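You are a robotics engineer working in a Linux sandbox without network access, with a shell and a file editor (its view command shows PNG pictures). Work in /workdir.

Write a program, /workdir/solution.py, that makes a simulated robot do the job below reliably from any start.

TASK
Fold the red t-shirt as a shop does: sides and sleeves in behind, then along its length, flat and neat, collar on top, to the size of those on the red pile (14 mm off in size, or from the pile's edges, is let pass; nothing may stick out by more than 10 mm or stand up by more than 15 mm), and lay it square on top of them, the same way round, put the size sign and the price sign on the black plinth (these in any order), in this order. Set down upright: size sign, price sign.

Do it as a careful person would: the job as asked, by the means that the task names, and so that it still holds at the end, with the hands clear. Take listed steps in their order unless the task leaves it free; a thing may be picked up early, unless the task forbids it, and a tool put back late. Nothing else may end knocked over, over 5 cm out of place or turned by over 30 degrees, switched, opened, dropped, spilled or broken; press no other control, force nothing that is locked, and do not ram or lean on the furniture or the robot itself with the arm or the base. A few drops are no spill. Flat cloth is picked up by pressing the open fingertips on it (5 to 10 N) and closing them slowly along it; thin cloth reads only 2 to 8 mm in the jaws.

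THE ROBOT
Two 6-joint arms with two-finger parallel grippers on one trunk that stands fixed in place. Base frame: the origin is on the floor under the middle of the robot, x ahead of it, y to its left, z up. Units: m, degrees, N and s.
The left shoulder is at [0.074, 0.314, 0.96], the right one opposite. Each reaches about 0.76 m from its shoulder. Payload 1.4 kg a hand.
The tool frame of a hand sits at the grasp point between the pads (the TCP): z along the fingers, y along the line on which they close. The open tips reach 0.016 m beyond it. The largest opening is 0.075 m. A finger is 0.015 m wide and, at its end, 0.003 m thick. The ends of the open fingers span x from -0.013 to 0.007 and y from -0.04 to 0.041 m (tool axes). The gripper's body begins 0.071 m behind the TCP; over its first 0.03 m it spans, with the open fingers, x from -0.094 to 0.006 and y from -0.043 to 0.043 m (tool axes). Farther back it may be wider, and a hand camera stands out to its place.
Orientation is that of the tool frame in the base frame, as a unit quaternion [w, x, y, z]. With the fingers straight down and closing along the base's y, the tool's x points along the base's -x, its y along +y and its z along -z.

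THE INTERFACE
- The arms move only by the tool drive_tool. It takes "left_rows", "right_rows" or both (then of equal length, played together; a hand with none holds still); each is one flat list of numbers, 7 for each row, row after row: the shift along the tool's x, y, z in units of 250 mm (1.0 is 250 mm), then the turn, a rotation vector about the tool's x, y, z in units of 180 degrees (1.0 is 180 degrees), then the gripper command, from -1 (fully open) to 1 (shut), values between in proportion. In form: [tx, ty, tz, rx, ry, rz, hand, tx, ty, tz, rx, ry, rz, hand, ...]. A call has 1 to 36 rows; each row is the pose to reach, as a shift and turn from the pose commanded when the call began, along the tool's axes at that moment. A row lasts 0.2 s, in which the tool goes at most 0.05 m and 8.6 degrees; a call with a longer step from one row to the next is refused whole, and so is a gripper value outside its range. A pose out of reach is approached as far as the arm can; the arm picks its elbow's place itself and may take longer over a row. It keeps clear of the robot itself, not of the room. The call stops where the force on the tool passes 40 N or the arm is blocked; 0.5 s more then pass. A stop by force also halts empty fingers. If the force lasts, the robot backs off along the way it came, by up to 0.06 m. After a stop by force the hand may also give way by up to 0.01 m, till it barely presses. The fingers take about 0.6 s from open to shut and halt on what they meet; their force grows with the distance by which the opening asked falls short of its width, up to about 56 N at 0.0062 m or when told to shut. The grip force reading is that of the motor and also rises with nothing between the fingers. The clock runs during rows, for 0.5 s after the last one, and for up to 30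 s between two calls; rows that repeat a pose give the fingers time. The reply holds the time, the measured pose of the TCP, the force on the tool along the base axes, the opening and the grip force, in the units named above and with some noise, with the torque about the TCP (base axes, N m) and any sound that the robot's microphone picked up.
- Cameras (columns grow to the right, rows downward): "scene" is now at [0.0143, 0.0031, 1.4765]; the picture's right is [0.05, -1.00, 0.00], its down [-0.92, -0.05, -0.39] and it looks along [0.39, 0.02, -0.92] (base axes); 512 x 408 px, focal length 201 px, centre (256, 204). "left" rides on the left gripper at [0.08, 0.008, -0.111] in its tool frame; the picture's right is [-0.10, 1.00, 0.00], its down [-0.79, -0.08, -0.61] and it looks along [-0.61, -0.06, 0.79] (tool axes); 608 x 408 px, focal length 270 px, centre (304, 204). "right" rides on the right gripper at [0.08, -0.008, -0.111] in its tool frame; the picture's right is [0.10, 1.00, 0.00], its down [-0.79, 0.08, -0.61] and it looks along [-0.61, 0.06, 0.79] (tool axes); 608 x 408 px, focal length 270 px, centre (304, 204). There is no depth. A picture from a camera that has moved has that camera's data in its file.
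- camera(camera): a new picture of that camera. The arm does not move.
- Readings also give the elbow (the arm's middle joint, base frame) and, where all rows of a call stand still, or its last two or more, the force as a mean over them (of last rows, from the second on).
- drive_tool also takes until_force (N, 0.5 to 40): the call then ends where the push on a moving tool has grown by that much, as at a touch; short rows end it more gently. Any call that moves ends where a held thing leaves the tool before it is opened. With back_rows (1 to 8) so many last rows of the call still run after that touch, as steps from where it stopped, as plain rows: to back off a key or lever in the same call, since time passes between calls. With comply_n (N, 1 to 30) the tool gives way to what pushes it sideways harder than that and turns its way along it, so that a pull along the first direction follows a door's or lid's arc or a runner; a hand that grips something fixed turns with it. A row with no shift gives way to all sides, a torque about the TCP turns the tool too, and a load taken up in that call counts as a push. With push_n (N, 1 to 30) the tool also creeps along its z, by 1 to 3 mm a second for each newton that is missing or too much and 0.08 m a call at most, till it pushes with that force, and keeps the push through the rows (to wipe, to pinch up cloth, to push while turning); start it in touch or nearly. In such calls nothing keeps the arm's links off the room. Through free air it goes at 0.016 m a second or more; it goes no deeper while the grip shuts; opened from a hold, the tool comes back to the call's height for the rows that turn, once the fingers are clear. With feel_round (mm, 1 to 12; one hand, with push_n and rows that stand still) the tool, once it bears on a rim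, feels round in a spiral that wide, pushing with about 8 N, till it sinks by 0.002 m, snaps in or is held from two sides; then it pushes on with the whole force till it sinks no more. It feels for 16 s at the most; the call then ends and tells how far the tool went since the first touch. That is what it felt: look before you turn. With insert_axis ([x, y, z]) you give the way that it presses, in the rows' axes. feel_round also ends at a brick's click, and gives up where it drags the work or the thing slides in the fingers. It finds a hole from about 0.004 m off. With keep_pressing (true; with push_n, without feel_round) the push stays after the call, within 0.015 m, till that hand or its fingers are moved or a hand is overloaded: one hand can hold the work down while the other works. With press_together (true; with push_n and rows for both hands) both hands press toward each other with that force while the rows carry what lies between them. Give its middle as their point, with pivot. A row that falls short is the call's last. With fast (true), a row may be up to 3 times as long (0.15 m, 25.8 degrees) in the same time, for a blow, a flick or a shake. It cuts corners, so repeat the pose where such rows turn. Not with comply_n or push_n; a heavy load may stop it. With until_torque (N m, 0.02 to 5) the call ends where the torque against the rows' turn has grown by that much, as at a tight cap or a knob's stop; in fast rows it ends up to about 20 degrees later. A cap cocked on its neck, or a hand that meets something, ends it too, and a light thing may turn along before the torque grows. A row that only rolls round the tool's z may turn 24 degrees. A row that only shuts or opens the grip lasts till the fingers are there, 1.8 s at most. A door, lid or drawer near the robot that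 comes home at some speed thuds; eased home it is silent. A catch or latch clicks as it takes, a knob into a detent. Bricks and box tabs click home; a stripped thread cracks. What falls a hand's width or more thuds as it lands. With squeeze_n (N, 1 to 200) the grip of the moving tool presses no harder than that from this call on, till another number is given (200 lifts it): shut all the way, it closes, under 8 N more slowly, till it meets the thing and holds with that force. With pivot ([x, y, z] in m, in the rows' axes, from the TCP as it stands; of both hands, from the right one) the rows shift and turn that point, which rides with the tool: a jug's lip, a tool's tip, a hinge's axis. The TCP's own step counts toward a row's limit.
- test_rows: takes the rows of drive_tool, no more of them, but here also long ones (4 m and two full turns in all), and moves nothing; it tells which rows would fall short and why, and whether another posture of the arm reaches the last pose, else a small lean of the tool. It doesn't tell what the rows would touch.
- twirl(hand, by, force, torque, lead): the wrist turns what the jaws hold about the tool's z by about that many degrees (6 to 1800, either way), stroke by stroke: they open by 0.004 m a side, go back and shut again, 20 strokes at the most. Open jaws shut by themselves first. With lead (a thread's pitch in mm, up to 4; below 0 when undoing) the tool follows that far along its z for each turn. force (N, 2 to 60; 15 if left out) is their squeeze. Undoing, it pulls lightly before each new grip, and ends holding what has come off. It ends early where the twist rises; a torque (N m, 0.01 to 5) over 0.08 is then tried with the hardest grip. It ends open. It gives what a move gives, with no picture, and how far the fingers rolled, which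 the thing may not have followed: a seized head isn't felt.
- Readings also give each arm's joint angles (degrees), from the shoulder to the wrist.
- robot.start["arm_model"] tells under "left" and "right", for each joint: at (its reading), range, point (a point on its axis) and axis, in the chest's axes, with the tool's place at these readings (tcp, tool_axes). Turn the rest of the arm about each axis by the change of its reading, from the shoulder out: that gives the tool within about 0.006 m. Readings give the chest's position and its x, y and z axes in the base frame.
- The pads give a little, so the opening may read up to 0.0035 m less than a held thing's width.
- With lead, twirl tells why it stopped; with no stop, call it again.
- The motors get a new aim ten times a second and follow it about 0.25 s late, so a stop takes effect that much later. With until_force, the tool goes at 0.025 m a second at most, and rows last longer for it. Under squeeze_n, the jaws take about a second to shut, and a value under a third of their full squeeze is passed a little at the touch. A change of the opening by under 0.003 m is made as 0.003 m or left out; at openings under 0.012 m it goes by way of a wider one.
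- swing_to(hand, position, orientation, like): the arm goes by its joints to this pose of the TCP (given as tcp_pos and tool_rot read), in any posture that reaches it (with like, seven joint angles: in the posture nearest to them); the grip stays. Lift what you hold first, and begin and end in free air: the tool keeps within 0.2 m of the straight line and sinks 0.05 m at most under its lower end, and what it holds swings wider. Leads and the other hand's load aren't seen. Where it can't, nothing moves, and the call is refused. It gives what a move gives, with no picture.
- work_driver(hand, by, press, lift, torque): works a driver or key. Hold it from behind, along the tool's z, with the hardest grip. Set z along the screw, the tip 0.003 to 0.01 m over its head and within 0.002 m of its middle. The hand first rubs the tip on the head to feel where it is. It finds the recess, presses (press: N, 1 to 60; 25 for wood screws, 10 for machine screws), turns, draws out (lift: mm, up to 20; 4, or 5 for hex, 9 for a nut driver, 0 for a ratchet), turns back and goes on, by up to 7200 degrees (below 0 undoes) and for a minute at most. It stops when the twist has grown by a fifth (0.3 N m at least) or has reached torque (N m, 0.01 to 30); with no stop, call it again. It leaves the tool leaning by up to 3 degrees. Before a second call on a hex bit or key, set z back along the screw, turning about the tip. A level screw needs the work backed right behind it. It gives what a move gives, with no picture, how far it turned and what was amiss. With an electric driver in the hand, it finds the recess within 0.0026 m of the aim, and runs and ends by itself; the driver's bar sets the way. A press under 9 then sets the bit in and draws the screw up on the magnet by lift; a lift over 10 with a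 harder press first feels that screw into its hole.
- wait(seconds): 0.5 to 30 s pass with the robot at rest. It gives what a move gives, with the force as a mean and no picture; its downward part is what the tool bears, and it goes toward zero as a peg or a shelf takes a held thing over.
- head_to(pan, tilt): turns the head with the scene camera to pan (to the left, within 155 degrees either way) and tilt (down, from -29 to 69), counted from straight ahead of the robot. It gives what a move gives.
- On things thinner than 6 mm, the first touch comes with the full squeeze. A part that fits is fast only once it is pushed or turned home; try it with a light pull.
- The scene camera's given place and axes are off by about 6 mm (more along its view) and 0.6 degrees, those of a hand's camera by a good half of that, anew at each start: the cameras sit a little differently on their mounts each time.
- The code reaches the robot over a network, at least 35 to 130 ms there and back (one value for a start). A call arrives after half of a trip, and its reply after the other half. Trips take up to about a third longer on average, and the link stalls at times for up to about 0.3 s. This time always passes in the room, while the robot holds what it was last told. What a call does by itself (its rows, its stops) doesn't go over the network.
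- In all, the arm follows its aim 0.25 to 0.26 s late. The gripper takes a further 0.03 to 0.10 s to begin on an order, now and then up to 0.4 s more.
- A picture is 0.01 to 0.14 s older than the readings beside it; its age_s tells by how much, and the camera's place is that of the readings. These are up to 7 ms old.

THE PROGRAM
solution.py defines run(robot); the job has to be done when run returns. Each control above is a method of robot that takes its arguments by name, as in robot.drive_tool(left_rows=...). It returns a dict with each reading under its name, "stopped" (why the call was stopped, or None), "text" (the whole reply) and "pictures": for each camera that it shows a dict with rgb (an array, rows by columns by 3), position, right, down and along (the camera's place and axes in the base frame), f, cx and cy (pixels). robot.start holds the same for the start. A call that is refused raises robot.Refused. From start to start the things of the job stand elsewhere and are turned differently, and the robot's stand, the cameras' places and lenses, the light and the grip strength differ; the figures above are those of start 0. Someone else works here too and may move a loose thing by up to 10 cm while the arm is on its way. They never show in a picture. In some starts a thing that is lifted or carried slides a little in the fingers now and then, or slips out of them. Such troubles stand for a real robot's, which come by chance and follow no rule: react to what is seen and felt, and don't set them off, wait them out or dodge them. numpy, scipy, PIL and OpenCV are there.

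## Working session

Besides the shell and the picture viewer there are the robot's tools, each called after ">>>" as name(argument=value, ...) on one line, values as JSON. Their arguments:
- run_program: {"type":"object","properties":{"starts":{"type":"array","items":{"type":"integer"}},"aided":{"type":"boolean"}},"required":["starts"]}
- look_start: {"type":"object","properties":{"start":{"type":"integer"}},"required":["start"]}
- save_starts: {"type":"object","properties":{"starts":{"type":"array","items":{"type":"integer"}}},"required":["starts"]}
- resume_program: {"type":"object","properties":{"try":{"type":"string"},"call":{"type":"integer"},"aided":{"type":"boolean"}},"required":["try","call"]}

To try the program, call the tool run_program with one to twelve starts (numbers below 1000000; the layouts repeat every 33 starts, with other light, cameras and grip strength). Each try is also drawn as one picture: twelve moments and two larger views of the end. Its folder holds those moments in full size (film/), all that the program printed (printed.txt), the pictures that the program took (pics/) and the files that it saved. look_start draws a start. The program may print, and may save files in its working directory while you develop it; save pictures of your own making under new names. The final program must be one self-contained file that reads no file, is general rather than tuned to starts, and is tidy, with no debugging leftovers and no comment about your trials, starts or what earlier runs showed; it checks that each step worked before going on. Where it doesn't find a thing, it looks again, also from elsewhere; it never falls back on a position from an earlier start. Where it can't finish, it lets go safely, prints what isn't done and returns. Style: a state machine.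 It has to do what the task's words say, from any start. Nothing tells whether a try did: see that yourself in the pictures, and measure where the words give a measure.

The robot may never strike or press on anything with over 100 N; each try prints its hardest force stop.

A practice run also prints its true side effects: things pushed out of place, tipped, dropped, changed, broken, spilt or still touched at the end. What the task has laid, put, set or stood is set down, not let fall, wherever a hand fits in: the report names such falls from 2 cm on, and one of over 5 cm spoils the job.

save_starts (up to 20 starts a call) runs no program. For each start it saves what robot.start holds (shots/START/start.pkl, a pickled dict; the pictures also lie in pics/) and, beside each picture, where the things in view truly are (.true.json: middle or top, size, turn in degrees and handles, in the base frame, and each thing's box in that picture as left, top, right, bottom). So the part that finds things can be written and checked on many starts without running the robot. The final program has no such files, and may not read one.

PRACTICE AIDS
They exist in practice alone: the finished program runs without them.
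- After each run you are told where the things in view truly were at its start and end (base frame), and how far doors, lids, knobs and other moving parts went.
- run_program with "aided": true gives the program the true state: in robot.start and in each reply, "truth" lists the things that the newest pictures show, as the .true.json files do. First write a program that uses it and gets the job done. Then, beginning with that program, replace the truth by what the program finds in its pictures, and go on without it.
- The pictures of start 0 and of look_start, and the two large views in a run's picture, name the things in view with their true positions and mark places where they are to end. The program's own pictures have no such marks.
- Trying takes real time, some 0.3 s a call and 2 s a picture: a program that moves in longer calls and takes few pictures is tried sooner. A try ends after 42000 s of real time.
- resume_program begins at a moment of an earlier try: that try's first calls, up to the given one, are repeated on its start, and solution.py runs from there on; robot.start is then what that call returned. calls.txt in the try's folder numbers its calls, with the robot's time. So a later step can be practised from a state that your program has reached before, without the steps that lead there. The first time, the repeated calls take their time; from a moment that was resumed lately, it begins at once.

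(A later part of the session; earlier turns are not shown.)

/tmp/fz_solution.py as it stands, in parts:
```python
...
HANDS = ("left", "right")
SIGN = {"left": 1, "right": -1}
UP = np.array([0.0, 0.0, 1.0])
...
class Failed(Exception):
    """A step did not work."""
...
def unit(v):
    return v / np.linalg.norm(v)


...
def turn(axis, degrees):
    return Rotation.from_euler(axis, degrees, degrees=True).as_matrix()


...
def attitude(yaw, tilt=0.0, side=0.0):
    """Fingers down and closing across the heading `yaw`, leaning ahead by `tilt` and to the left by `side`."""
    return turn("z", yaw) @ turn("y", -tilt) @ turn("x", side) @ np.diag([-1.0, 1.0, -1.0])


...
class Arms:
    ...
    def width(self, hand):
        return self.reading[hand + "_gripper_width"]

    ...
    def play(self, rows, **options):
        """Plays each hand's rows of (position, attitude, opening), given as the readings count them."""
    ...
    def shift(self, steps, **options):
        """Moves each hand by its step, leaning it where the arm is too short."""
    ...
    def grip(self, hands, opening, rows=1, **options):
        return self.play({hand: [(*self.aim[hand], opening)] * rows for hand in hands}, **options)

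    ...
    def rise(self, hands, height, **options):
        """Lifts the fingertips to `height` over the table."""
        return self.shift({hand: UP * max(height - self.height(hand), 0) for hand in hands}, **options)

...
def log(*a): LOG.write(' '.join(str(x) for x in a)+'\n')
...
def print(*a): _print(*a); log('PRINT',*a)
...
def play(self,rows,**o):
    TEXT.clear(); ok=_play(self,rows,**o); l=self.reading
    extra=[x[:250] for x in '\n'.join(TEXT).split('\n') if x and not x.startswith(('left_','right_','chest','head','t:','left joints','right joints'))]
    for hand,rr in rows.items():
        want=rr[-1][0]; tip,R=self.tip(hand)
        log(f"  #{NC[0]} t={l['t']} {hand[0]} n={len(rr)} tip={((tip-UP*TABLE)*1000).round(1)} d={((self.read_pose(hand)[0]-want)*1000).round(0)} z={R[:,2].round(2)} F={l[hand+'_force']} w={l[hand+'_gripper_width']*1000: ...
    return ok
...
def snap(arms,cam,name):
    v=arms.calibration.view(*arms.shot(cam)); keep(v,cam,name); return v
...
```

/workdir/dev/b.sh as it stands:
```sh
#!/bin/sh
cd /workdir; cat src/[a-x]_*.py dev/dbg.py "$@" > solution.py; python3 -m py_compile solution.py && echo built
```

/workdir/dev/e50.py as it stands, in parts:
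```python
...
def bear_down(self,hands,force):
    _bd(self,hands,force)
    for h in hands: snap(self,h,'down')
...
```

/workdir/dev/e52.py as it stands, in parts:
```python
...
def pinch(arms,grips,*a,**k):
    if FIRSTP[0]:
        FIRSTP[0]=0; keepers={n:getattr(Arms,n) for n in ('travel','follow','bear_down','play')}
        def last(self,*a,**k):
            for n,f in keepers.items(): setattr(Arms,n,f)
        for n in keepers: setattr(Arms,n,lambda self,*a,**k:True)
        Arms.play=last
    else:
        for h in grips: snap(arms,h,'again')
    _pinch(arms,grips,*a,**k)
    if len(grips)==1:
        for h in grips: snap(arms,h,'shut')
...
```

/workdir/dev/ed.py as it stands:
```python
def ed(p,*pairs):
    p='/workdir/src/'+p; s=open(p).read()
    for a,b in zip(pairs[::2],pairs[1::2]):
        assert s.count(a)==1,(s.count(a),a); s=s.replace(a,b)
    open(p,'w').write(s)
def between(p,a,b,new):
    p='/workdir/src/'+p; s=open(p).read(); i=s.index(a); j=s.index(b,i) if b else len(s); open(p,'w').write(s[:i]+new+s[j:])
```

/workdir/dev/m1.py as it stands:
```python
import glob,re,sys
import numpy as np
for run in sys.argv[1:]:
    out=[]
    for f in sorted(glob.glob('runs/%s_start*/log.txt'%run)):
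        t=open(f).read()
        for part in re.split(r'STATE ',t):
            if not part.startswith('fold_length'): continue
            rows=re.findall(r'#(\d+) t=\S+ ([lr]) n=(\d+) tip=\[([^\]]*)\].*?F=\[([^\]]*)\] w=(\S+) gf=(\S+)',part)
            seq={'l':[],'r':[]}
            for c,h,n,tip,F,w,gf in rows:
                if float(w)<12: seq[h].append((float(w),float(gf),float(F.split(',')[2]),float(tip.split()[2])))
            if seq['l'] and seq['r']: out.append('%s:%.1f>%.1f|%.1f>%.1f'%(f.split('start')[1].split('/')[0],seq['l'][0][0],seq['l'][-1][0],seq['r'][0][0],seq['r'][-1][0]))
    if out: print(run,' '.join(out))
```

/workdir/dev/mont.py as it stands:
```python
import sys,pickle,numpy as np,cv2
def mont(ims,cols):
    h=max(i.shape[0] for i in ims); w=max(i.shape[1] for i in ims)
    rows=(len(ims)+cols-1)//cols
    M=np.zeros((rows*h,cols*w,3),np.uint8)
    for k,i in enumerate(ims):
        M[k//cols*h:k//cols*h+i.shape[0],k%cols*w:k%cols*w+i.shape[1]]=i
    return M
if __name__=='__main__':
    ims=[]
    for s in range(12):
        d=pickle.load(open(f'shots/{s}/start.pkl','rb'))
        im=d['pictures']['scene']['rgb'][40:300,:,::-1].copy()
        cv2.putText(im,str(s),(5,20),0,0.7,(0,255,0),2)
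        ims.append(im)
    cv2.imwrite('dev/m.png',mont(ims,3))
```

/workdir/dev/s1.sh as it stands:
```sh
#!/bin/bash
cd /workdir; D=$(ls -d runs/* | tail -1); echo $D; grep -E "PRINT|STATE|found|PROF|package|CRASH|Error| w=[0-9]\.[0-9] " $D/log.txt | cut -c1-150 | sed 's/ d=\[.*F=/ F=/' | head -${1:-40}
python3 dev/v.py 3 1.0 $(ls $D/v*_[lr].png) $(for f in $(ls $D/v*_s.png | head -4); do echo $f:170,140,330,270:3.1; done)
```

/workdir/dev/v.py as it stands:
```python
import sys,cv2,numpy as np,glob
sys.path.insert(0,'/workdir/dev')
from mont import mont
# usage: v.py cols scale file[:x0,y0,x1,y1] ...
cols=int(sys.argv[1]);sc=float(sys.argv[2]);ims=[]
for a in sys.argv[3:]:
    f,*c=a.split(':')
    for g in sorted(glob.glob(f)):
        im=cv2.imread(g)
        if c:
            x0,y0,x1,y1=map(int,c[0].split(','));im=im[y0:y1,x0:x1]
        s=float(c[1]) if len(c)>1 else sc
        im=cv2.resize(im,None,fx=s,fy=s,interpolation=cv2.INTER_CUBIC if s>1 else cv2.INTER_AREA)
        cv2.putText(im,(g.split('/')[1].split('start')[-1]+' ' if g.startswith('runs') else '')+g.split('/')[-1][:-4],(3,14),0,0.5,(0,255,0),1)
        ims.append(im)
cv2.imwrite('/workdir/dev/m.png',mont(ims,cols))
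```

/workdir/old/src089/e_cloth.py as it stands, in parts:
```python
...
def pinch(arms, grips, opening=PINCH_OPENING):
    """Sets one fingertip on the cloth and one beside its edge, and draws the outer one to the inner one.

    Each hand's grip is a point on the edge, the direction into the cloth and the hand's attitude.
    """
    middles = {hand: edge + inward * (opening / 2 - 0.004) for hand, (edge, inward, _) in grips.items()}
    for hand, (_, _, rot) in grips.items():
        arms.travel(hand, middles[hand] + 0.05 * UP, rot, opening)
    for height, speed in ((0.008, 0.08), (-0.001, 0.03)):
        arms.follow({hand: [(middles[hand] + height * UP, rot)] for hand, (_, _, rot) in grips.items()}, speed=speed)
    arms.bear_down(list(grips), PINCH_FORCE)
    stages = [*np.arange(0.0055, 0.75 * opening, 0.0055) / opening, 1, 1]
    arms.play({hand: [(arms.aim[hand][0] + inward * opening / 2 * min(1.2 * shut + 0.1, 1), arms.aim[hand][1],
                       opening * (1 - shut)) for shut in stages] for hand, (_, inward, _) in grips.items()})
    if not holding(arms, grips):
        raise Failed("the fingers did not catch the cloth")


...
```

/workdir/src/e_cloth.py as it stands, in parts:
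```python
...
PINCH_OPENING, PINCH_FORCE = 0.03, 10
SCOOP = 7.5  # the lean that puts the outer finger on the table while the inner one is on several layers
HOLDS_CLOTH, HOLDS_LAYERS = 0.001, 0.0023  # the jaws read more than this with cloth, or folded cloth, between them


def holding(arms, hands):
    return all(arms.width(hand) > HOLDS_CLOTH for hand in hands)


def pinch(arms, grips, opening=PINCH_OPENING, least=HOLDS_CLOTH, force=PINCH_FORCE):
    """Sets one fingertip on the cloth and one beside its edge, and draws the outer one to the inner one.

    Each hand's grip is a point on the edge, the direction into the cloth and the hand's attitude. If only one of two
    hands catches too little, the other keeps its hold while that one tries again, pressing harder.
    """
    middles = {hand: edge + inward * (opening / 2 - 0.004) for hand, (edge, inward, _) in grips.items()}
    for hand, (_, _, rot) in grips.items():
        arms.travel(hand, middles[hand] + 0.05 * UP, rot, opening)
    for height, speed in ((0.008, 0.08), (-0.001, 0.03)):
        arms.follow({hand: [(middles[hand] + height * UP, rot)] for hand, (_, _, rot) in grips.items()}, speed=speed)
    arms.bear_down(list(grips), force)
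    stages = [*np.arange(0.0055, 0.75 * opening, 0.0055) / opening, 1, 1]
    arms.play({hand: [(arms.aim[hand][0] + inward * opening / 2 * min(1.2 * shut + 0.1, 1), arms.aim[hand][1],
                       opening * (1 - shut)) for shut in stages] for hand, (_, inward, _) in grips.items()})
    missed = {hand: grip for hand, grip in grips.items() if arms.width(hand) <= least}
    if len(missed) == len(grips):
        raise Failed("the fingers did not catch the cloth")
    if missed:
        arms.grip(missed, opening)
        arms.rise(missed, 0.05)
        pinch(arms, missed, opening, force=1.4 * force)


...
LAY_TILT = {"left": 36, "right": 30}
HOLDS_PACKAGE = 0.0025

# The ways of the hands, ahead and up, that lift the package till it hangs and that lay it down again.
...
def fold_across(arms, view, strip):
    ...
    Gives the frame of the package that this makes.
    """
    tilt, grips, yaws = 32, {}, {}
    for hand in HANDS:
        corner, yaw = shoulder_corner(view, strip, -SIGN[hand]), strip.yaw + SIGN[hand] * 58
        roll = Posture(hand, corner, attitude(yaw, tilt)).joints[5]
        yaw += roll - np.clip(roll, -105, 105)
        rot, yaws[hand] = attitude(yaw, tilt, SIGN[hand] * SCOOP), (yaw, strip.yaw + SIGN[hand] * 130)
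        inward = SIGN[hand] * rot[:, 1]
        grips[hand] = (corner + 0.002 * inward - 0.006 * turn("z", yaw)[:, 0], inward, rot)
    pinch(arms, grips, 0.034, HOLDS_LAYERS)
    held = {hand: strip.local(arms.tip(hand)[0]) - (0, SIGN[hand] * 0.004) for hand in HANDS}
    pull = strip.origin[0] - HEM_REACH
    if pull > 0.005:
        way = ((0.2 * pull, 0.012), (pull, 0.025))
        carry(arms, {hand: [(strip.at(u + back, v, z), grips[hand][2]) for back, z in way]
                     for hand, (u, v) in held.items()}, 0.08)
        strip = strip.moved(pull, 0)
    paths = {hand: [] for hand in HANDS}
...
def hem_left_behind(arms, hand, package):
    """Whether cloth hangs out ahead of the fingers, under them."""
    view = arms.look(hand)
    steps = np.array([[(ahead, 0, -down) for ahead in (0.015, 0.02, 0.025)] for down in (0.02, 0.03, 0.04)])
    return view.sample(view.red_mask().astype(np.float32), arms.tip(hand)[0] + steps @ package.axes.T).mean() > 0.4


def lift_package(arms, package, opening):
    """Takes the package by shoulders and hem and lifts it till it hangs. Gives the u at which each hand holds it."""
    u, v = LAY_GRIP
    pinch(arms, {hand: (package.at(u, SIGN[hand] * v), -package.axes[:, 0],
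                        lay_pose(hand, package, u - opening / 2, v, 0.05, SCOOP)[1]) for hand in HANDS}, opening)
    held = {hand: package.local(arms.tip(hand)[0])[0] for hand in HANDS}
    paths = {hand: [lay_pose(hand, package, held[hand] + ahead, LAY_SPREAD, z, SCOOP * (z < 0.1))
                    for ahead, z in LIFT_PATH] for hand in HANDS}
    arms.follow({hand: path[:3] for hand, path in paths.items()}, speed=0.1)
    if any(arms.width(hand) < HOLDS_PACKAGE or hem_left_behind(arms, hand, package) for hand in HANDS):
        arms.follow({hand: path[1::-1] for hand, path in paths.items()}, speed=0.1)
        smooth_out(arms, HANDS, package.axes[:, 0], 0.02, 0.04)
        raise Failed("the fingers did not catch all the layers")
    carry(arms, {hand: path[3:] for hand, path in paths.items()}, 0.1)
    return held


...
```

>>> resume_program(try="097_start30018", call=150, aided=true)

```text
start 30018: the program ran to its end; ended at 338 s after 24 calls; force stops 0; side effects: none; picture: runs/104_start30018/film.png
truly, at the start (base frame, m): red t-shirt middle [0.547, -0.03, 0.742], its own corners (two of the hem, then the upper outer ends) [[0.382, -0.186, 0.742], [0.349, 0.081, 0.745], [0.608, 0.189, 0.743], [0.659, -0.226, 0.743]], the middle of its top edge [0.706, -0.01, 0.742], 100% lying open; size sign middle [0.392, 0.349, 0.761], turned -58.0 degrees; black plinth top [0.365, -0.39, 0.755], turned -90.0 degrees; price sign middle [0.339, 0.271, 0.761], turned 123.0 degrees
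truly, at the end (base frame, m): red t-shirt middle [0.532, -0.001, 0.753], its own corners (two of the hem, then the upper outer ends) [[0.595, 0.008, 0.749], [0.599, -0.038, 0.749], [0.566, 0.036, 0.755], [0.544, -0.042, 0.749]], the middle of its top edge [0.623, -0.016, 0.742], 27% lying open; size sign middle [0.392, 0.349, 0.761], turned -58.0 degrees; black plinth top [0.365, -0.39, 0.755], turned -90.0 degrees; price sign middle [0.429, 0.479, 0.761], turned -179.0 degrees; folded red t-shirt middle [0.546, -0.441, 0.77], turned -119.0 degrees
```

>>> resume_program(try="097_start30018", call=150, aided=true)

```text
start 30018: the program ran to its end; ended at 337 s after 24 calls; force stops 0; side effects: none; picture: runs/105_start30018/film.png
truly, at the start (base frame, m): red t-shirt middle [0.547, -0.03, 0.742], its own corners (two of the hem, then the upper outer ends) [[0.382, -0.186, 0.742], [0.349, 0.081, 0.745], [0.608, 0.189, 0.743], [0.659, -0.226, 0.743]], the middle of its top edge [0.706, -0.01, 0.742], 100% lying open; size sign middle [0.392, 0.349, 0.761], turned -58.0 degrees; black plinth top [0.365, -0.39, 0.755], turned -90.0 degrees; price sign middle [0.339, 0.271, 0.761], turned 123.0 degrees
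truly, at the end (base frame, m): red t-shirt middle [0.533, 0.0, 0.753], its own corners (two of the hem, then the upper outer ends) [[0.598, 0.008, 0.749], [0.601, -0.037, 0.75], [0.566, 0.037, 0.756], [0.546, -0.035, 0.748]], the middle of its top edge [0.621, -0.011, 0.743], 27% lying open; size sign middle [0.392, 0.349, 0.761], turned -58.0 degrees; black plinth top [0.365, -0.39, 0.755], turned -90.0 degrees; price sign middle [0.429, 0.479, 0.761], turned -179.0 degrees; folded red t-shirt middle [0.546, -0.441, 0.77], turned -119.0 degrees
```

>>> resume_program(try="097_start30018", call=150, aided=true)

```text
start 30018: the program ran to its end; ended at 338 s after 24 calls; force stops 0; side effects: none; picture: runs/106_start30018/film.png
truly, at the start (base frame, m): red t-shirt middle [0.547, -0.03, 0.742], its own corners (two of the hem, then the upper outer ends) [[0.382, -0.186, 0.742], [0.349, 0.081, 0.745], [0.608, 0.189, 0.743], [0.659, -0.226, 0.743]], the middle of its top edge [0.706, -0.01, 0.742], 100% lying open; size sign middle [0.392, 0.349, 0.761], turned -58.0 degrees; black plinth top [0.365, -0.39, 0.755], turned -90.0 degrees; price sign middle [0.339, 0.271, 0.761], turned 123.0 degrees
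truly, at the end (base frame, m): red t-shirt middle [0.538, -0.004, 0.754], its own corners (two of the hem, then the upper outer ends) [[0.596, 0.009, 0.748], [0.601, -0.035, 0.751], [0.567, 0.035, 0.754], [0.562, -0.051, 0.75]], the middle of its top edge [0.63, -0.018, 0.752], 27% lying open; size sign middle [0.392, 0.349, 0.761], turned -58.0 degrees; black plinth top [0.365, -0.39, 0.755], turned -90.0 degrees; price sign middle [0.429, 0.479, 0.761], turned -179.0 degrees; folded red t-shirt middle [0.546, -0.441, 0.77], turned -119.0 degrees
```

>>> resume_program(try="097_start30018", call=150, aided=true)

```text
start 30018: the program ran to its end; ended at 336 s after 23 calls; force stops 0; side effects: none; picture: runs/107_start30018/film.png
truly, at the start (base frame, m): red t-shirt middle [0.547, -0.03, 0.742], its own corners (two of the hem, then the upper outer ends) [[0.382, -0.186, 0.742], [0.349, 0.081, 0.745], [0.608, 0.189, 0.743], [0.659, -0.226, 0.743]], the middle of its top edge [0.706, -0.01, 0.742], 100% lying open; size sign middle [0.392, 0.349, 0.761], turned -58.0 degrees; black plinth top [0.365, -0.39, 0.755], turned -90.0 degrees; price sign middle [0.339, 0.271, 0.761], turned 123.0 degrees
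truly, at the end (base frame, m): red t-shirt middle [0.534, -0.002, 0.753], its own corners (two of the hem, then the upper outer ends) [[0.594, 0.006, 0.749], [0.597, -0.039, 0.749], [0.563, 0.039, 0.756], [0.543, -0.04, 0.749]], the middle of its top edge [0.626, -0.014, 0.742], 28% lying open; size sign middle [0.392, 0.349, 0.761], turned -58.0 degrees; black plinth top [0.365, -0.39, 0.755], turned -90.0 degrees; price sign middle [0.429, 0.479, 0.761], turned -179.0 degrees; folded red t-shirt middle [0.546, -0.441, 0.77], turned -119.0 degrees; folded red t-shirt middle [0.543, -0.437, 0.75], turned -121.0 degrees
```

>>> resume_program(try="097_start30018", call=150, aided=true)

```text
start 30018: the program ran to its end; ended at 337 s after 24 calls; force stops 0; side effects: none; picture: runs/108_start30018/film.png
truly, at the start (base frame, m): red t-shirt middle [0.547, -0.03, 0.742], its own corners (two of the hem, then the upper outer ends) [[0.382, -0.186, 0.742], [0.349, 0.081, 0.745], [0.608, 0.189, 0.743], [0.659, -0.226, 0.743]], the middle of its top edge [0.706, -0.01, 0.742], 100% lying open; size sign middle [0.392, 0.349, 0.761], turned -58.0 degrees; black plinth top [0.365, -0.39, 0.755], turned -90.0 degrees; price sign middle [0.339, 0.271, 0.761], turned 123.0 degrees
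truly, at the end (base frame, m): red t-shirt middle [0.533, -0.003, 0.753], its own corners (two of the hem, then the upper outer ends) [[0.597, 0.005, 0.749], [0.6, -0.04, 0.75], [0.565, 0.037, 0.755], [0.546, -0.046, 0.75]], the middle of its top edge [0.61, -0.008, 0.746], 26% lying open; size sign middle [0.392, 0.349, 0.761], turned -58.0 degrees; black plinth top [0.365, -0.39, 0.755], turned -90.0 degrees; price sign middle [0.429, 0.479, 0.761], turned -179.0 degrees; folded red t-shirt middle [0.546, -0.441, 0.77], turned -119.0 degrees
```

```bash
cd /workdir && for r in 103 104 105 106 107 108; do echo $(grep -h -E "VARIANT|PRINT" runs/${r}_*/log.txt) $(python3 dev/m1.py $r) $(grep -h -o "size \[[0-9][^]]*\]$" runs/${r}_*/log.txt); done; python3 dev/v.py 6 1 $(for f in runs/10[3-8]_*/v*shut_l.png; do echo $f:220,110,380,220:2; done) $(for f in runs/10[3-8]_*/v*shut_r.png; do echo $f:220,110,380,220:2; done) $(for f in runs/10[3-8]_*/v*pktop_l.png; do echo $f:200,30,413,243:1.5; done)
```

```text
VARIANT [-3, 0, 34, 0] 103 30018:2.0>1.7|4.1>3.7 size [170. 155.]
VARIANT [3, 0, 34, 0] 104 30018:3.7>3.4|3.7>3.7 size [174. 157.]
VARIANT [6, 0, 34, 0] 105 30018:2.7>2.4|3.1>2.7 size [177. 157.]
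VARIANT [0, 0, 34, 1] 106 30018:3.7>3.7|3.1>3.1 size [173. 157.]
VARIANT [3, -3, 34, 1] 107 30018:3.4>3.4|4.1>4.1 size [177. 156.]
VARIANT [3, 3, 34, 1] 108 30018:3.4>3.4|3.4>3.4 size [172. 156.]
```

View /workdir/dev/m.png

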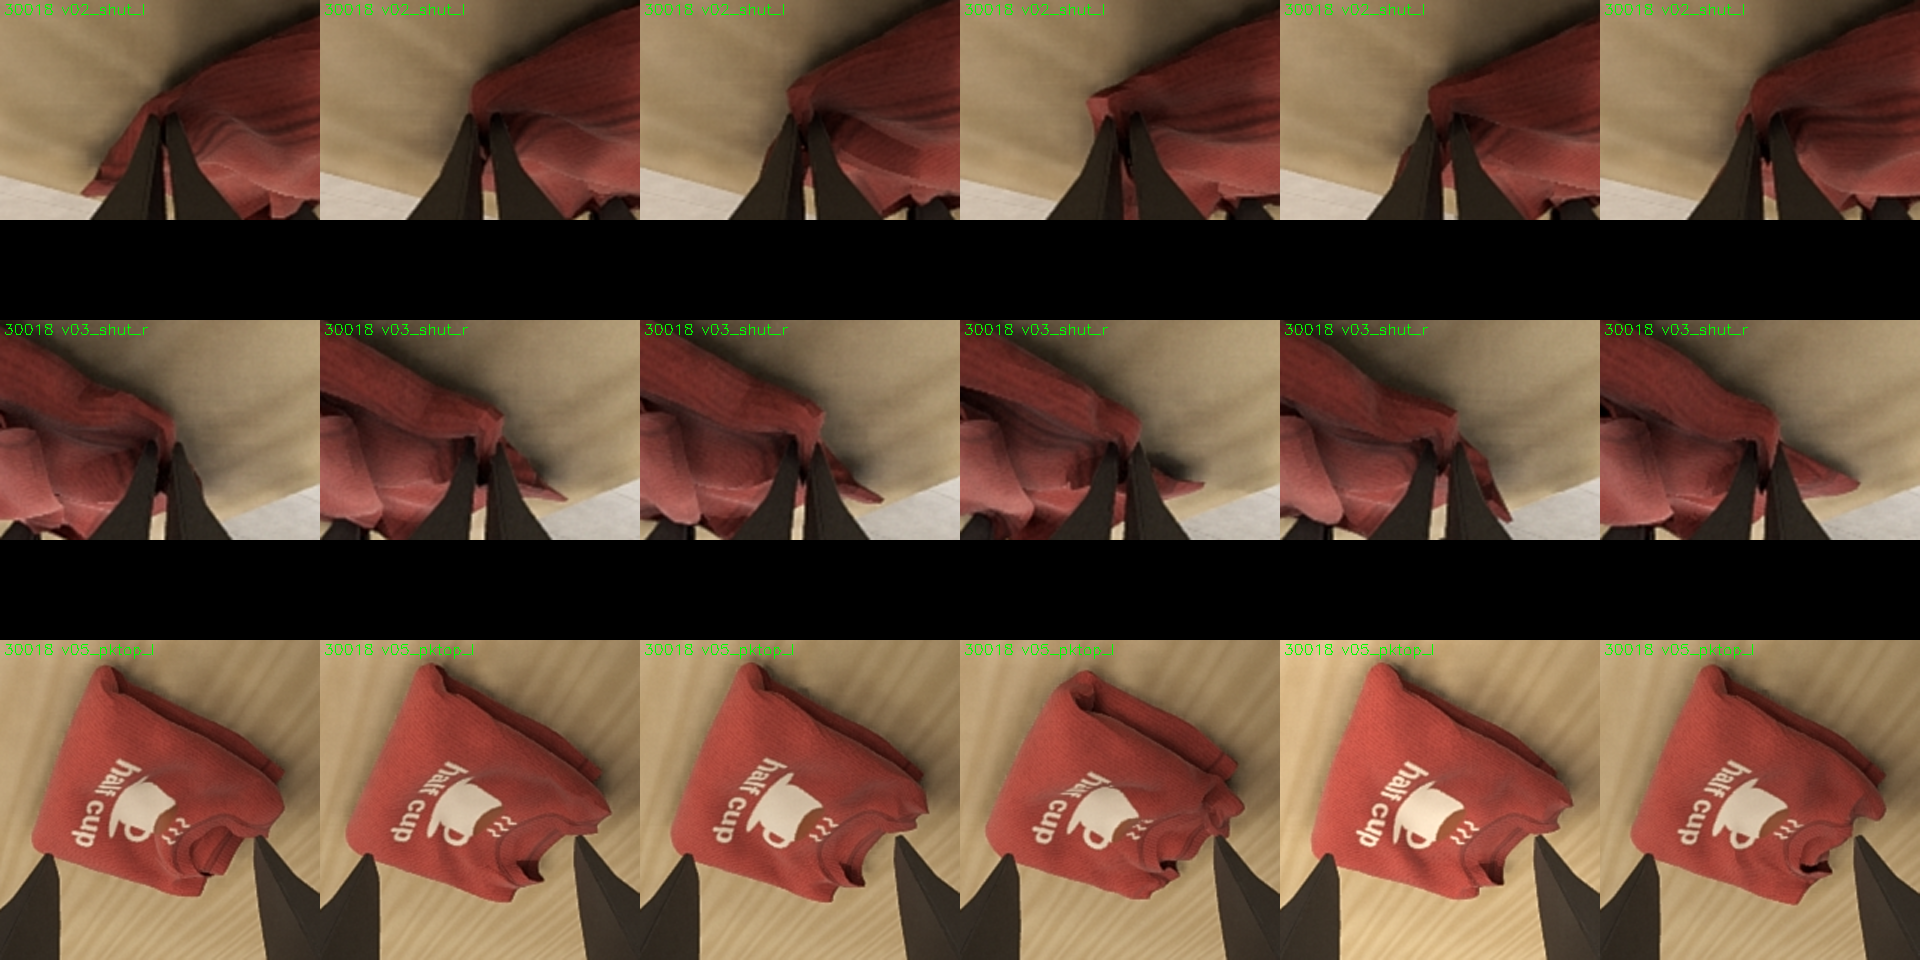

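```bash
cd /workdir && python3 - <<'EOF'
exec(open('/workdir/dev/ed.py').read())
ed('e_cloth.py','''    missed = {hand: grip for hand, grip in grips.items() if arms.width(hand) <= least}
''','''    missed = {hand: (edge + 0.004 * unit(np.mean([grip[0] for grip in grips.values()], 0) - edge), inward, rot)
              for hand, (edge, inward, rot) in grips.items() if arms.width(hand) <= least}
''')
ed('e_cloth.py','''    missed = {hand: (edge + 0.004 * unit(np.mean([grip[0] for grip in grips.values()], 0) - edge), inward, rot)
              for hand, (edge, inward, rot) in grips.items() if arms.width(hand) <= least}
    if len(missed) == len(grips):
        raise Failed("the fingers did not catch the cloth")
    if missed:
        arms.grip(missed, opening)
        arms.rise(missed, 0.05)
        pinch(arms, missed, opening, force=1.4 * force)
''','''    missed = {hand: grip for hand, grip in grips.items() if arms.width(hand) <= least}
    if len(missed) == len(grips):
        raise Failed("the fingers did not catch the cloth")
    for hand, (edge, inward, rot) in missed.items():
        arms.grip([hand], opening)
        arms.rise([hand], 0.05)
        pinch(arms, {hand: (edge - (0, SIGN[hand] * 0.004, 0), inward, rot)}, opening, force=1.4 * force)
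''',
'''    hands catches too little, the other keeps its hold while that one tries again, pressing harder.''',
'''    hands catches too little, the other keeps its hold while that one tries again, nearer to it and pressing harder.''',
'''        inward = SIGN[hand] * rot[:, 1]
        grips[hand] = (corner + 0.002 * inward - 0.006 * turn("z", yaw)[:, 0], inward, rot)
''','''        ahead, left, _ = turn("z", yaw).T
        grips[hand] = (corner - 0.003 * ahead, SIGN[hand] * left, rot)
''')
s=open('dev/e52.py').read()
s=s.replace("FIRSTP[0]=0; keepers","grips={h:(e-0.003*unit(-r[:,0]*(1,1,0))+0.002*i,i,r) for h,(e,i,r) in grips.items()}; FIRSTP[0]=0; keepers")
open('dev/e52.py','w').write(s)
EOF
rm dev/usecounter; dev/b.sh dev/rev.py dev/e52.py
```

```text
built
```

>>> resume_program(try="097_start30018", call=157, aided=true)

```text
start 30018: the program ran to its end; ended at 386 s after 39 calls; force stops 0; side effects: none; picture: runs/109_start30018/film.png
truly, at the start (base frame, m): red t-shirt middle [0.547, -0.03, 0.742], its own corners (two of the hem, then the upper outer ends) [[0.382, -0.186, 0.742], [0.349, 0.081, 0.745], [0.608, 0.189, 0.743], [0.659, -0.226, 0.743]], the middle of its top edge [0.706, -0.01, 0.742], 100% lying open; size sign middle [0.392, 0.349, 0.761], turned -58.0 degrees; black plinth top [0.365, -0.39, 0.755], turned -90.0 degrees; price sign middle [0.339, 0.271, 0.761], turned 123.0 degrees
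truly, at the end (base frame, m): red t-shirt middle [0.535, -0.019, 0.752], its own corners (two of the hem, then the upper outer ends) [[0.597, -0.019, 0.749], [0.595, -0.068, 0.749], [0.569, 0.015, 0.755], [0.549, -0.05, 0.745]], the middle of its top edge [0.627, -0.029, 0.742], 29% lying open; size sign middle [0.392, 0.349, 0.761], turned -58.0 degrees; black plinth top [0.365, -0.39, 0.755], turned -90.0 degrees; price sign middle [0.429, 0.479, 0.761], turned -179.0 degrees; folded red t-shirt middle [0.546, -0.441, 0.77], turned -119.0 degrees
fold_length: the cloth did not come along
```

```bash
cd /workdir && dev/s1.sh
```

```text
runs/109_start30018
STATE fold_length call 3 t 303.2 shirt (0.6300 -0.0200 176.0) pile (0.5425 -0.4373 -28.9)
  found (0.6443 -0.0155 175.5)
  PROF fold_length    L   71   74   74   73   75   75   73 | R   64   76   76   75   73   73   73 | W  135  150  150  148  148  148  146
  #11 t=311.9 l n=6 tip=[342.5  59.1   3.2] F=[-3.4, 4.7, 16.6] w=1.4 gf=8.3 wall=170   
  #13 t=314.0 l n=5 tip=[297.7  66.5  23.5] F=[0.4, 0.7, -0.5] w=0.0 gf=0.1 wall=192  ['stopped in row 5 (left h
  #13 t=314.0 r n=5 tip=[288.7 -43.8  25.3] F=[0.6, -0.1, -0.2] w=4.1 gf=18.3 wall=192  ['stopped in row 5 (left
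PRINT fold_length: the cloth did not come along
  #14 t=315.1 r n=1 tip=[287.5 -44.   14.5] F=[-2.7, -3.5, 3.0] w=4.1 gf=18.9 wall=202 {'until_force': 25}  
STATE fold_length call 20 t 335.0 shirt (0.6443 -0.0155 175.5) pile (0.5425 -0.4373 -28.9)
  found (0.6044 -0.0302 172.4)
  PROF fold_length    L   74   75   76   74   75   75   71 | R   70   72   74   74   74   75   71 | W  144  147  149  149  149  150  142
  #28 t=354.7 l n=6 tip=[303.1  54.4   3.9] F=[-1.5, 7.1, 9.4] w=3.4 gf=19.0 wall=272   
  #28 t=354.7 r n=6 tip=[290.6 -23.7   4.4] F=[-5.2, -10.5, 14.2] w=3.4 gf=17.0 wall=272   
  #29 t=360.1 l n=24 tip=[605.7  20.9  32.8] F=[0.9, 0.5, 1.5] w=3.1 gf=17.8 wall=323   
  #29 t=360.1 r n=24 tip=[590.9 -69.5  29.7] F=[-8.5, -3.0, 0.6] w=3.4 gf=16.4 wall=323   
STATE line_up call 35 t 375.3 shirt (0.5360 -0.0211 -7.6) pile (0.5425 -0.4373 -28.9)
  package (0.5446 -0.0227 -7.0) want (0.5360 -0.0211 -7.6) size [176. 168.]
```

View /workdir/dev/m.png

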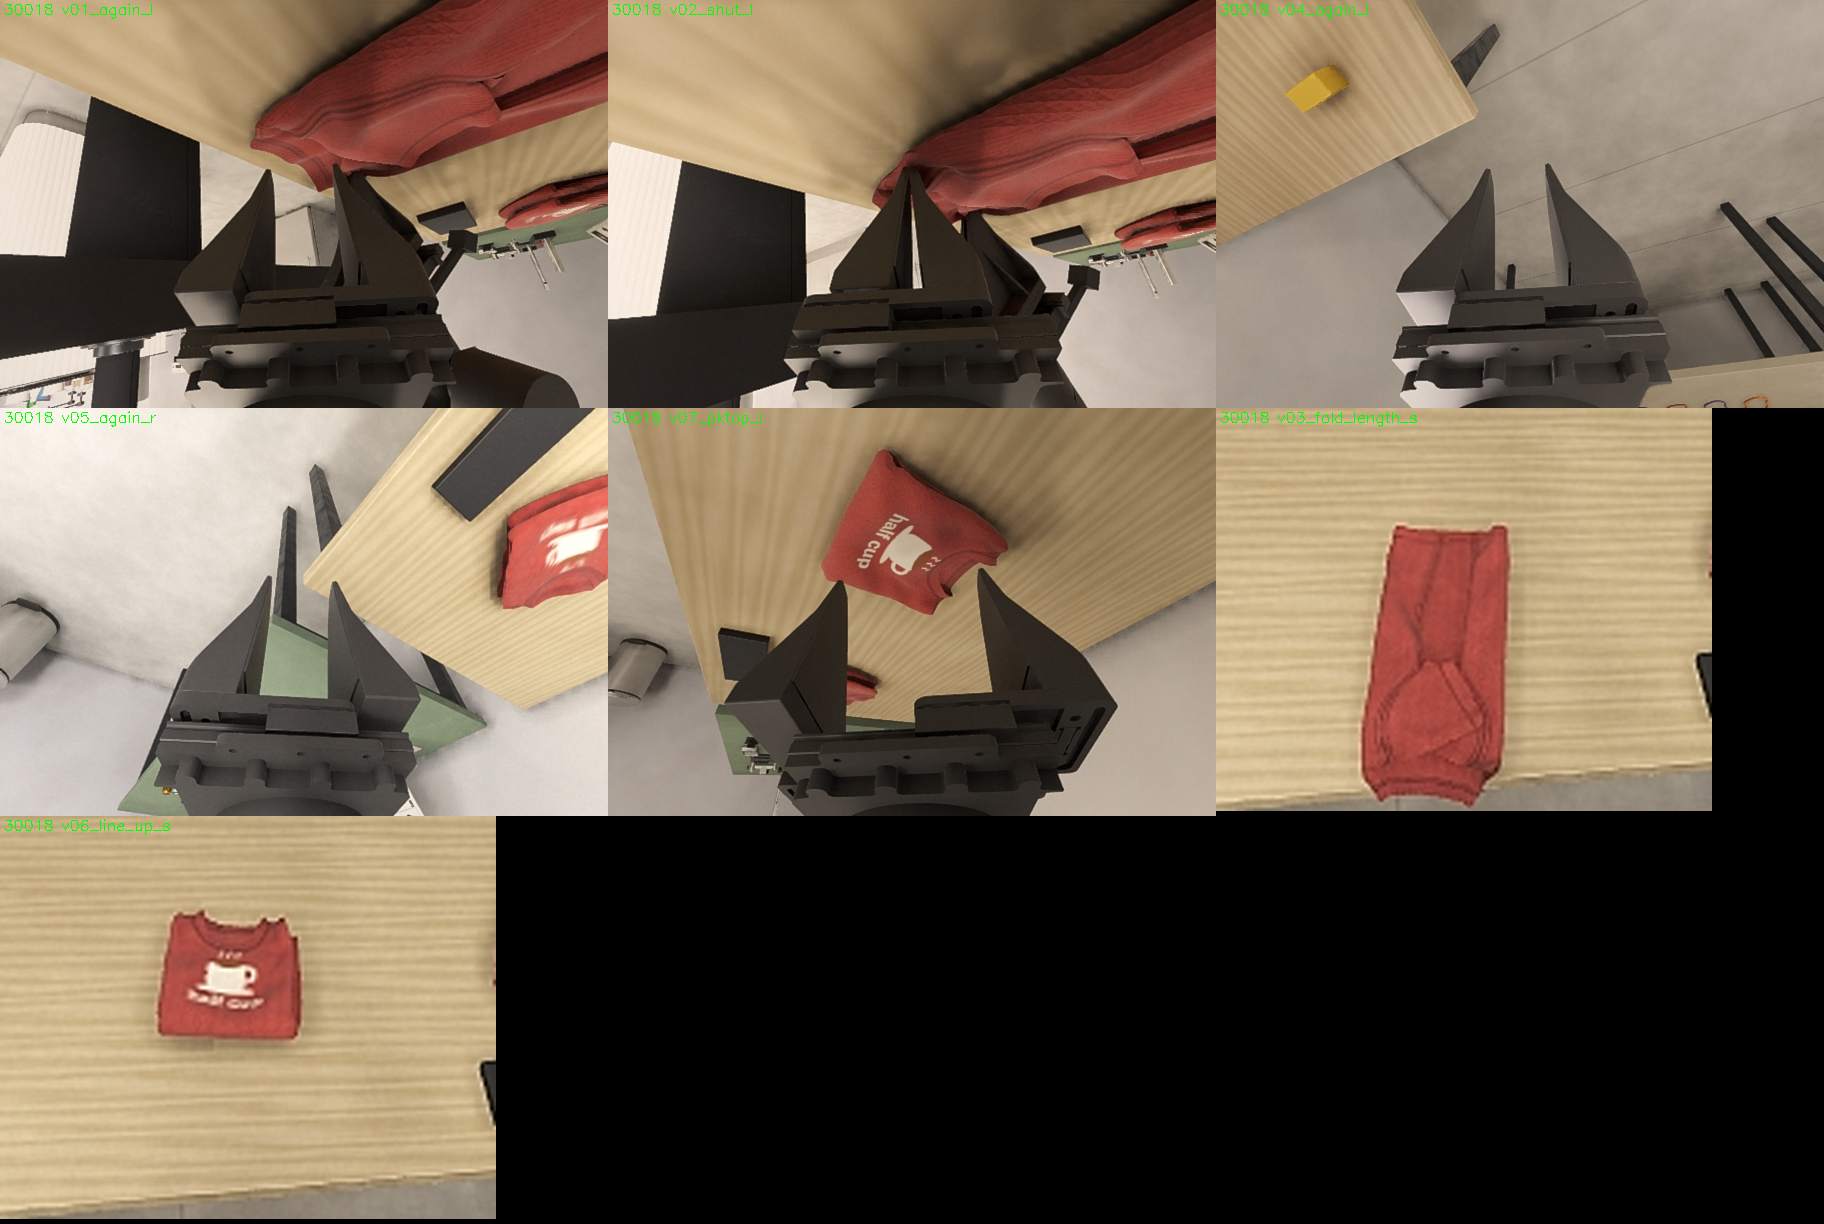

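```bash
cd /workdir && python3 - <<'EOF'
exec(open('/workdir/dev/ed.py').read())
ed('e_cloth.py','''    missed = {hand: grip for hand, grip in grips.items() if arms.width(hand) <= least}
    if len(missed) == len(grips):
        raise Failed("the fingers did not catch the cloth")
    for hand, (edge, inward, rot) in missed.items():
        arms.grip([hand], opening)
        arms.rise([hand], 0.05)
        pinch(arms, {hand: (edge - (0, SIGN[hand] * 0.004, 0), inward, rot)}, opening, force=1.4 * force)
''','''    if not holding(arms, grips, least):
        arms.play({hand: rows[::-1] for hand, rows in strokes.items()})
        raise Failed("the fingers caught too little cloth")
''',
'''    Each hand's grip is a point on the edge, the direction into the cloth and the hand's attitude. If only one of two
    hands catches too little, the other keeps its hold while that one tries again, nearer to it and pressing harder.
''','''    Each hand's grip is a point on the edge, the direction into the cloth and the hand's attitude. If a hand catches
    less than `least`, the stroke is taken back, so that the cloth lies flat again.
''',
'def pinch(arms, grips, opening=PINCH_OPENING, least=HOLDS_CLOTH, force=PINCH_FORCE):','def pinch(arms, grips, opening=PINCH_OPENING, least=HOLDS_CLOTH):',
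'arms.bear_down(list(grips), force)','arms.bear_down(list(grips), PINCH_FORCE)',
'''def holding(arms, hands):
    return all(arms.width(hand) > HOLDS_CLOTH for hand in hands)''','''def holding(arms, hands, least=HOLDS_CLOTH):
    return all(arms.width(hand) > least for hand in hands)''',
'''    arms.play({hand: [(arms.aim[hand][0] + inward * opening / 2 * min(1.2 * shut + 0.1, 1), arms.aim[hand][1],
                       opening * (1 - shut)) for shut in stages] for hand, (_, inward, _) in grips.items()})
''','''    strokes = {hand: [(arms.aim[hand][0] + inward * opening / 2 * min(1.2 * shut + 0.1, 1), arms.aim[hand][1],
                       opening * (1 - shut)) for shut in stages] for hand, (_, inward, _) in grips.items()}
    arms.play(strokes)
''',
'''HOLDS_PACKAGE = 0.0025
''','',
'''    if any(arms.width(hand) < HOLDS_PACKAGE or hem_left_behind(arms, hand, package) for hand in HANDS):''',
'''    if not holding(arms, HANDS, HOLDS_LAYERS) or any(hem_left_behind(arms, hand, package) for hand in HANDS):''',
'HOLDS_CLOTH, HOLDS_LAYERS = 0.001, 0.0023','HOLDS_CLOTH, HOLDS_LAYERS = 0.001, 0.0022')
s=open('dev/e52.py').read()
s=s.replace("""    else:
        for h in grips: snap(arms,h,'again')
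""","").replace("if len(grips)==1:","if 1:")
open('dev/e52.py','w').write(s)
EOF
grep -h -B3 "did not catch all" runs/0[6-9]*/log.txt | grep -E "^  #" | cut -c1-140 | head; grep -h -B12 "PRINT stack: the fingers did not catch all" runs/0[6-9]*/log.txt | grep -o " w=[0-9]\.[0-9]" | tr '\n' ' '; dev/b.sh dev/rev.py dev/e52.py
```

```text
built
```

>>> resume_program(try="097_start30018", call=157, aided=true)

```text
start 30018: the program ran to its end; ended at 381 s after 33 calls; force stops 0; side effects: none; picture: runs/110_start30018/film.png
truly, at the start (base frame, m): red t-shirt middle [0.547, -0.03, 0.742], its own corners (two of the hem, then the upper outer ends) [[0.382, -0.186, 0.742], [0.349, 0.081, 0.745], [0.608, 0.189, 0.743], [0.659, -0.226, 0.743]], the middle of its top edge [0.706, -0.01, 0.742], 100% lying open; size sign middle [0.392, 0.349, 0.761], turned -58.0 degrees; black plinth top [0.365, -0.39, 0.755], turned -90.0 degrees; price sign middle [0.339, 0.271, 0.761], turned 123.0 degrees
truly, at the end (base frame, m): red t-shirt middle [0.538, 0.01, 0.756], its own corners (two of the hem, then the upper outer ends) [[0.592, 0.018, 0.748], [0.595, -0.026, 0.752], [0.565, 0.05, 0.757], [0.602, 0.003, 0.747]], the middle of its top edge [0.598, -0.016, 0.796], 25% lying open; size sign middle [0.392, 0.349, 0.761], turned -58.0 degrees; black plinth top [0.365, -0.39, 0.755], turned -90.0 degrees; price sign middle [0.429, 0.479, 0.761], turned -179.0 degrees; folded red t-shirt middle [0.546, -0.441, 0.77], turned -119.0 degrees
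fold_length: the fingers caught too little cloth
```

```bash
cd /workdir && dev/s1.sh; cat > dev/m3.py <<'EOF'
import glob,re,sys
import numpy as np
for state in ('fold_hem_corner','fold_side','stack'):
    W={'l':[],'r':[]}
    for run in sys.argv[1:]:
        for f in sorted(glob.glob('runs/%s_start*/log.txt'%run)):
            for part in re.split(r'STATE ',open(f).read()):
                if not part.startswith(state): continue
                rows=re.findall(r'#(\d+) t=\S+ ([lr]) n=.*? w=(\S+) gf',part)
                for h in 'lr':
                    w=[float(r[2]) for r in rows if r[1]==h and float(r[2])<14]
                    if w: W[h].append((w[-1],w[0]))
    for h in 'lr': print(state,h,len(W[h]),'mean',np.mean(W[h],0).round(1),'least (end,start)',sorted(W[h])[:7])
EOF
python3 dev/m3.py 060 061 064 070 089 096
```

```text
runs/110_start30018
STATE fold_length call 3 t 303.2 shirt (0.6300 -0.0200 176.0) pile (0.5425 -0.4373 -28.9)
  found (0.6443 -0.0155 175.5)
  PROF fold_length    L   71   74   74   73   75   75   73 | R   64   76   76   75   73   73   73 | W  135  150  150  148  148  148  146
PRINT fold_length: the fingers caught too little cloth
STATE fold_length call 12 t 327.8 shirt (0.6443 -0.0155 175.5) pile (0.5425 -0.4373 -28.9)
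  found (0.6635 -0.0100 176.4)
  PROF fold_length    L   59   80   79   76   75   65   59 | R   56   71   73   75   74   63   49 | W  115  151  152  151  149  129  107
  #19 t=348.1 l n=6 tip=[397.5  45.4   3.7] F=[-5.3, 3.0, 8.5] w=3.4 gf=56.6 wall=129   
  #19 t=348.1 r n=6 tip=[368.5 -29.1   3.2] F=[-3.4, -3.8, 15.5] w=3.4 gf=38.9 wall=129   
  #22 t=350.1 l n=6 tip=[337.7  54.3  24.6] F=[3.1, -0.3, -1.7] w=3.4 gf=57.2 wall=145   
  #22 t=350.1 r n=6 tip=[304.3 -32.2  20. ] F=[3.4, 1.8, -1.8] w=3.4 gf=39.0 wall=145   
  #23 t=354.9 l n=21 tip=[559.8  45.4  29.7] F=[-9.3, 5.4, 1.3] w=3.1 gf=57.0 wall=185   
  #23 t=354.9 r n=21 tip=[569.1 -48.7  26.1] F=[-6.0, -2.4, 1.4] w=3.1 gf=37.4 wall=185   
STATE line_up call 29 t 370.4 shirt (0.5313 -0.0018 -3.6) pile (0.5425 -0.4373 -28.9)
  package (0.5450 0.0041 -9.5) want (0.5313 -0.0018 -3.6) size [185. 156.]
fold_hem_corner l 72 mean [2.3 2.3] least (end,start) [(1.8, 2.1), (1.9, 1.9), (2.0, 2.0), (2.0, 2.0), (2.0, 2.0), (2.0, 2.0), (2.0, 2.0)]
fold_hem_corner r 72 mean [2.4 2.5] least (end,start) [(1.8, 1.8), (1.9, 1.9), (1.9, 2.1), (1.9, 2.2), (2.0, 2.0), (2.0, 2.0), (2.0, 2.0)]
fold_side l 72 mean [2.7 2.9] least (end,start) [(1.8, 2.1), (1.9, 2.0), (1.9, 2.1), (1.9, 2.2), (1.9, 2.2), (2.0, 2.2), (2.0, 2.4)]
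fold_side r 72 mean [2.6 2.9] least (end,start) [(2.0, 2.0), (2.0, 2.2), (2.0, 2.4), (2.0, 2.4), (2.0, 2.7), (2.1, 2.3), (2.2, 2.2)]
stack l 73 mean [6.6 7.4] least (end,start) [(4.2, 6.8), (4.5, 8.0), (4.6, 7.7), (4.8, 5.0), (4.8, 5.1), (4.8, 8.0), (5.1, 5.2)]
stack r 73 mean [6.3 7.3] least (end,start) [(3.9, 6.3), (4.4, 4.6), (4.4, 7.1), (4.4, 8.8), (4.6, 8.2), (4.7, 4.7), (4.8, 8.1)]
```

View /workdir/dev/m.png

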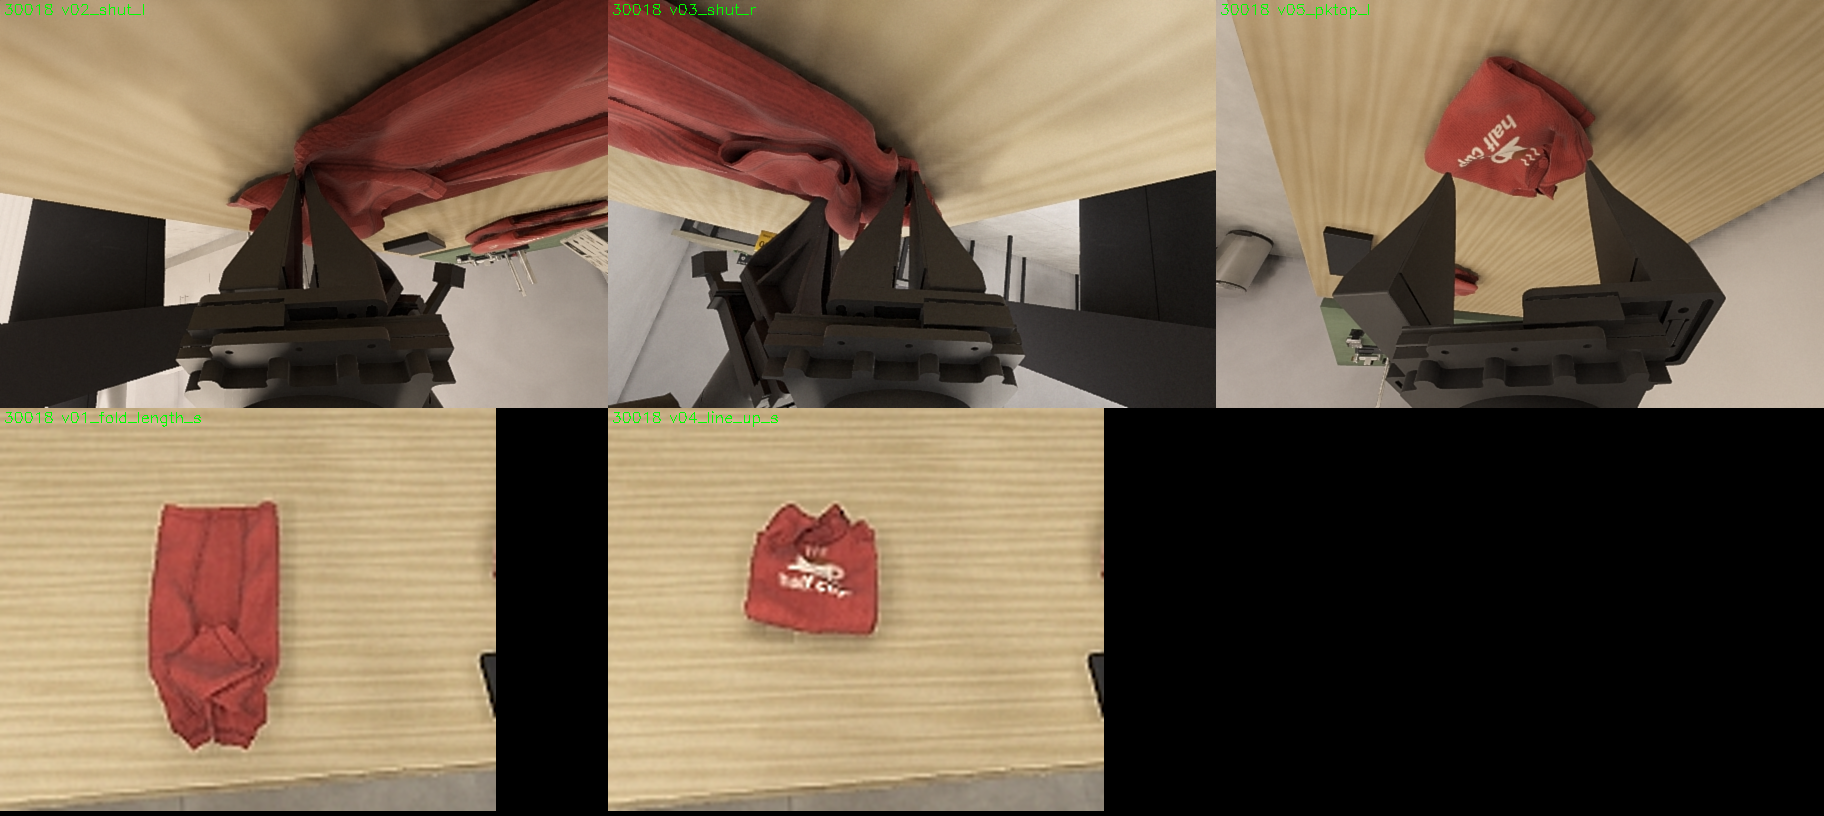

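```bash
cd /workdir && python3 - <<'EOF'
exec(open('/workdir/dev/ed.py').read())
ed('e_cloth.py','''        arms.play({hand: rows[::-1] for hand, rows in strokes.items()})
''','''        arms.shift({hand: 0.018 * UP - 0.008 * inward for hand, (_, inward, _) in grips.items()}, speed=0.06)
''',
'''    less than `least`, the stroke is taken back, so that the cloth lies flat again.
''','''    less than `least`, the hands back off the table, where opening would rumple the cloth.
''',
'''    strokes = {hand: [(arms.aim[hand][0] + inward * opening / 2 * min(1.2 * shut + 0.1, 1), arms.aim[hand][1],
                       opening * (1 - shut)) for shut in stages] for hand, (_, inward, _) in grips.items()}
    arms.play(strokes)
''','''    arms.play({hand: [(arms.aim[hand][0] + inward * opening / 2 * min(1.2 * shut + 0.1, 1), arms.aim[hand][1],
                       opening * (1 - shut)) for shut in stages] for hand, (_, inward, _) in grips.items()})
''')
EOF
dev/b.sh dev/rev.py dev/e52.py
```

```text
built
```

>>> resume_program(try="097_start30018", call=157, aided=true)

```text
start 30018: the program ran to its end; ended at 381 s after 34 calls; force stops 0; side effects: none; picture: runs/111_start30018/film.png
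truly, at the start (base frame, m): red t-shirt middle [0.547, -0.03, 0.742], its own corners (two of the hem, then the upper outer ends) [[0.382, -0.186, 0.742], [0.349, 0.081, 0.745], [0.608, 0.189, 0.743], [0.659, -0.226, 0.743]], the middle of its top edge [0.706, -0.01, 0.742], 100% lying open; size sign middle [0.392, 0.349, 0.761], turned -58.0 degrees; black plinth top [0.365, -0.39, 0.755], turned -90.0 degrees; price sign middle [0.339, 0.271, 0.761], turned 123.0 degrees
truly, at the end (base frame, m): red t-shirt middle [0.531, -0.003, 0.753], its own corners (two of the hem, then the upper outer ends) [[0.596, -0.001, 0.749], [0.598, -0.046, 0.749], [0.562, 0.031, 0.757], [0.557, -0.027, 0.745]], the middle of its top edge [0.621, -0.007, 0.742], 28% lying open; size sign middle [0.392, 0.349, 0.761], turned -58.0 degrees; black plinth top [0.365, -0.39, 0.755], turned -90.0 degrees; price sign middle [0.429, 0.479, 0.761], turned -179.0 degrees; folded red t-shirt middle [0.546, -0.441, 0.77], turned -119.0 degrees
fold_length: the fingers caught too little cloth
```

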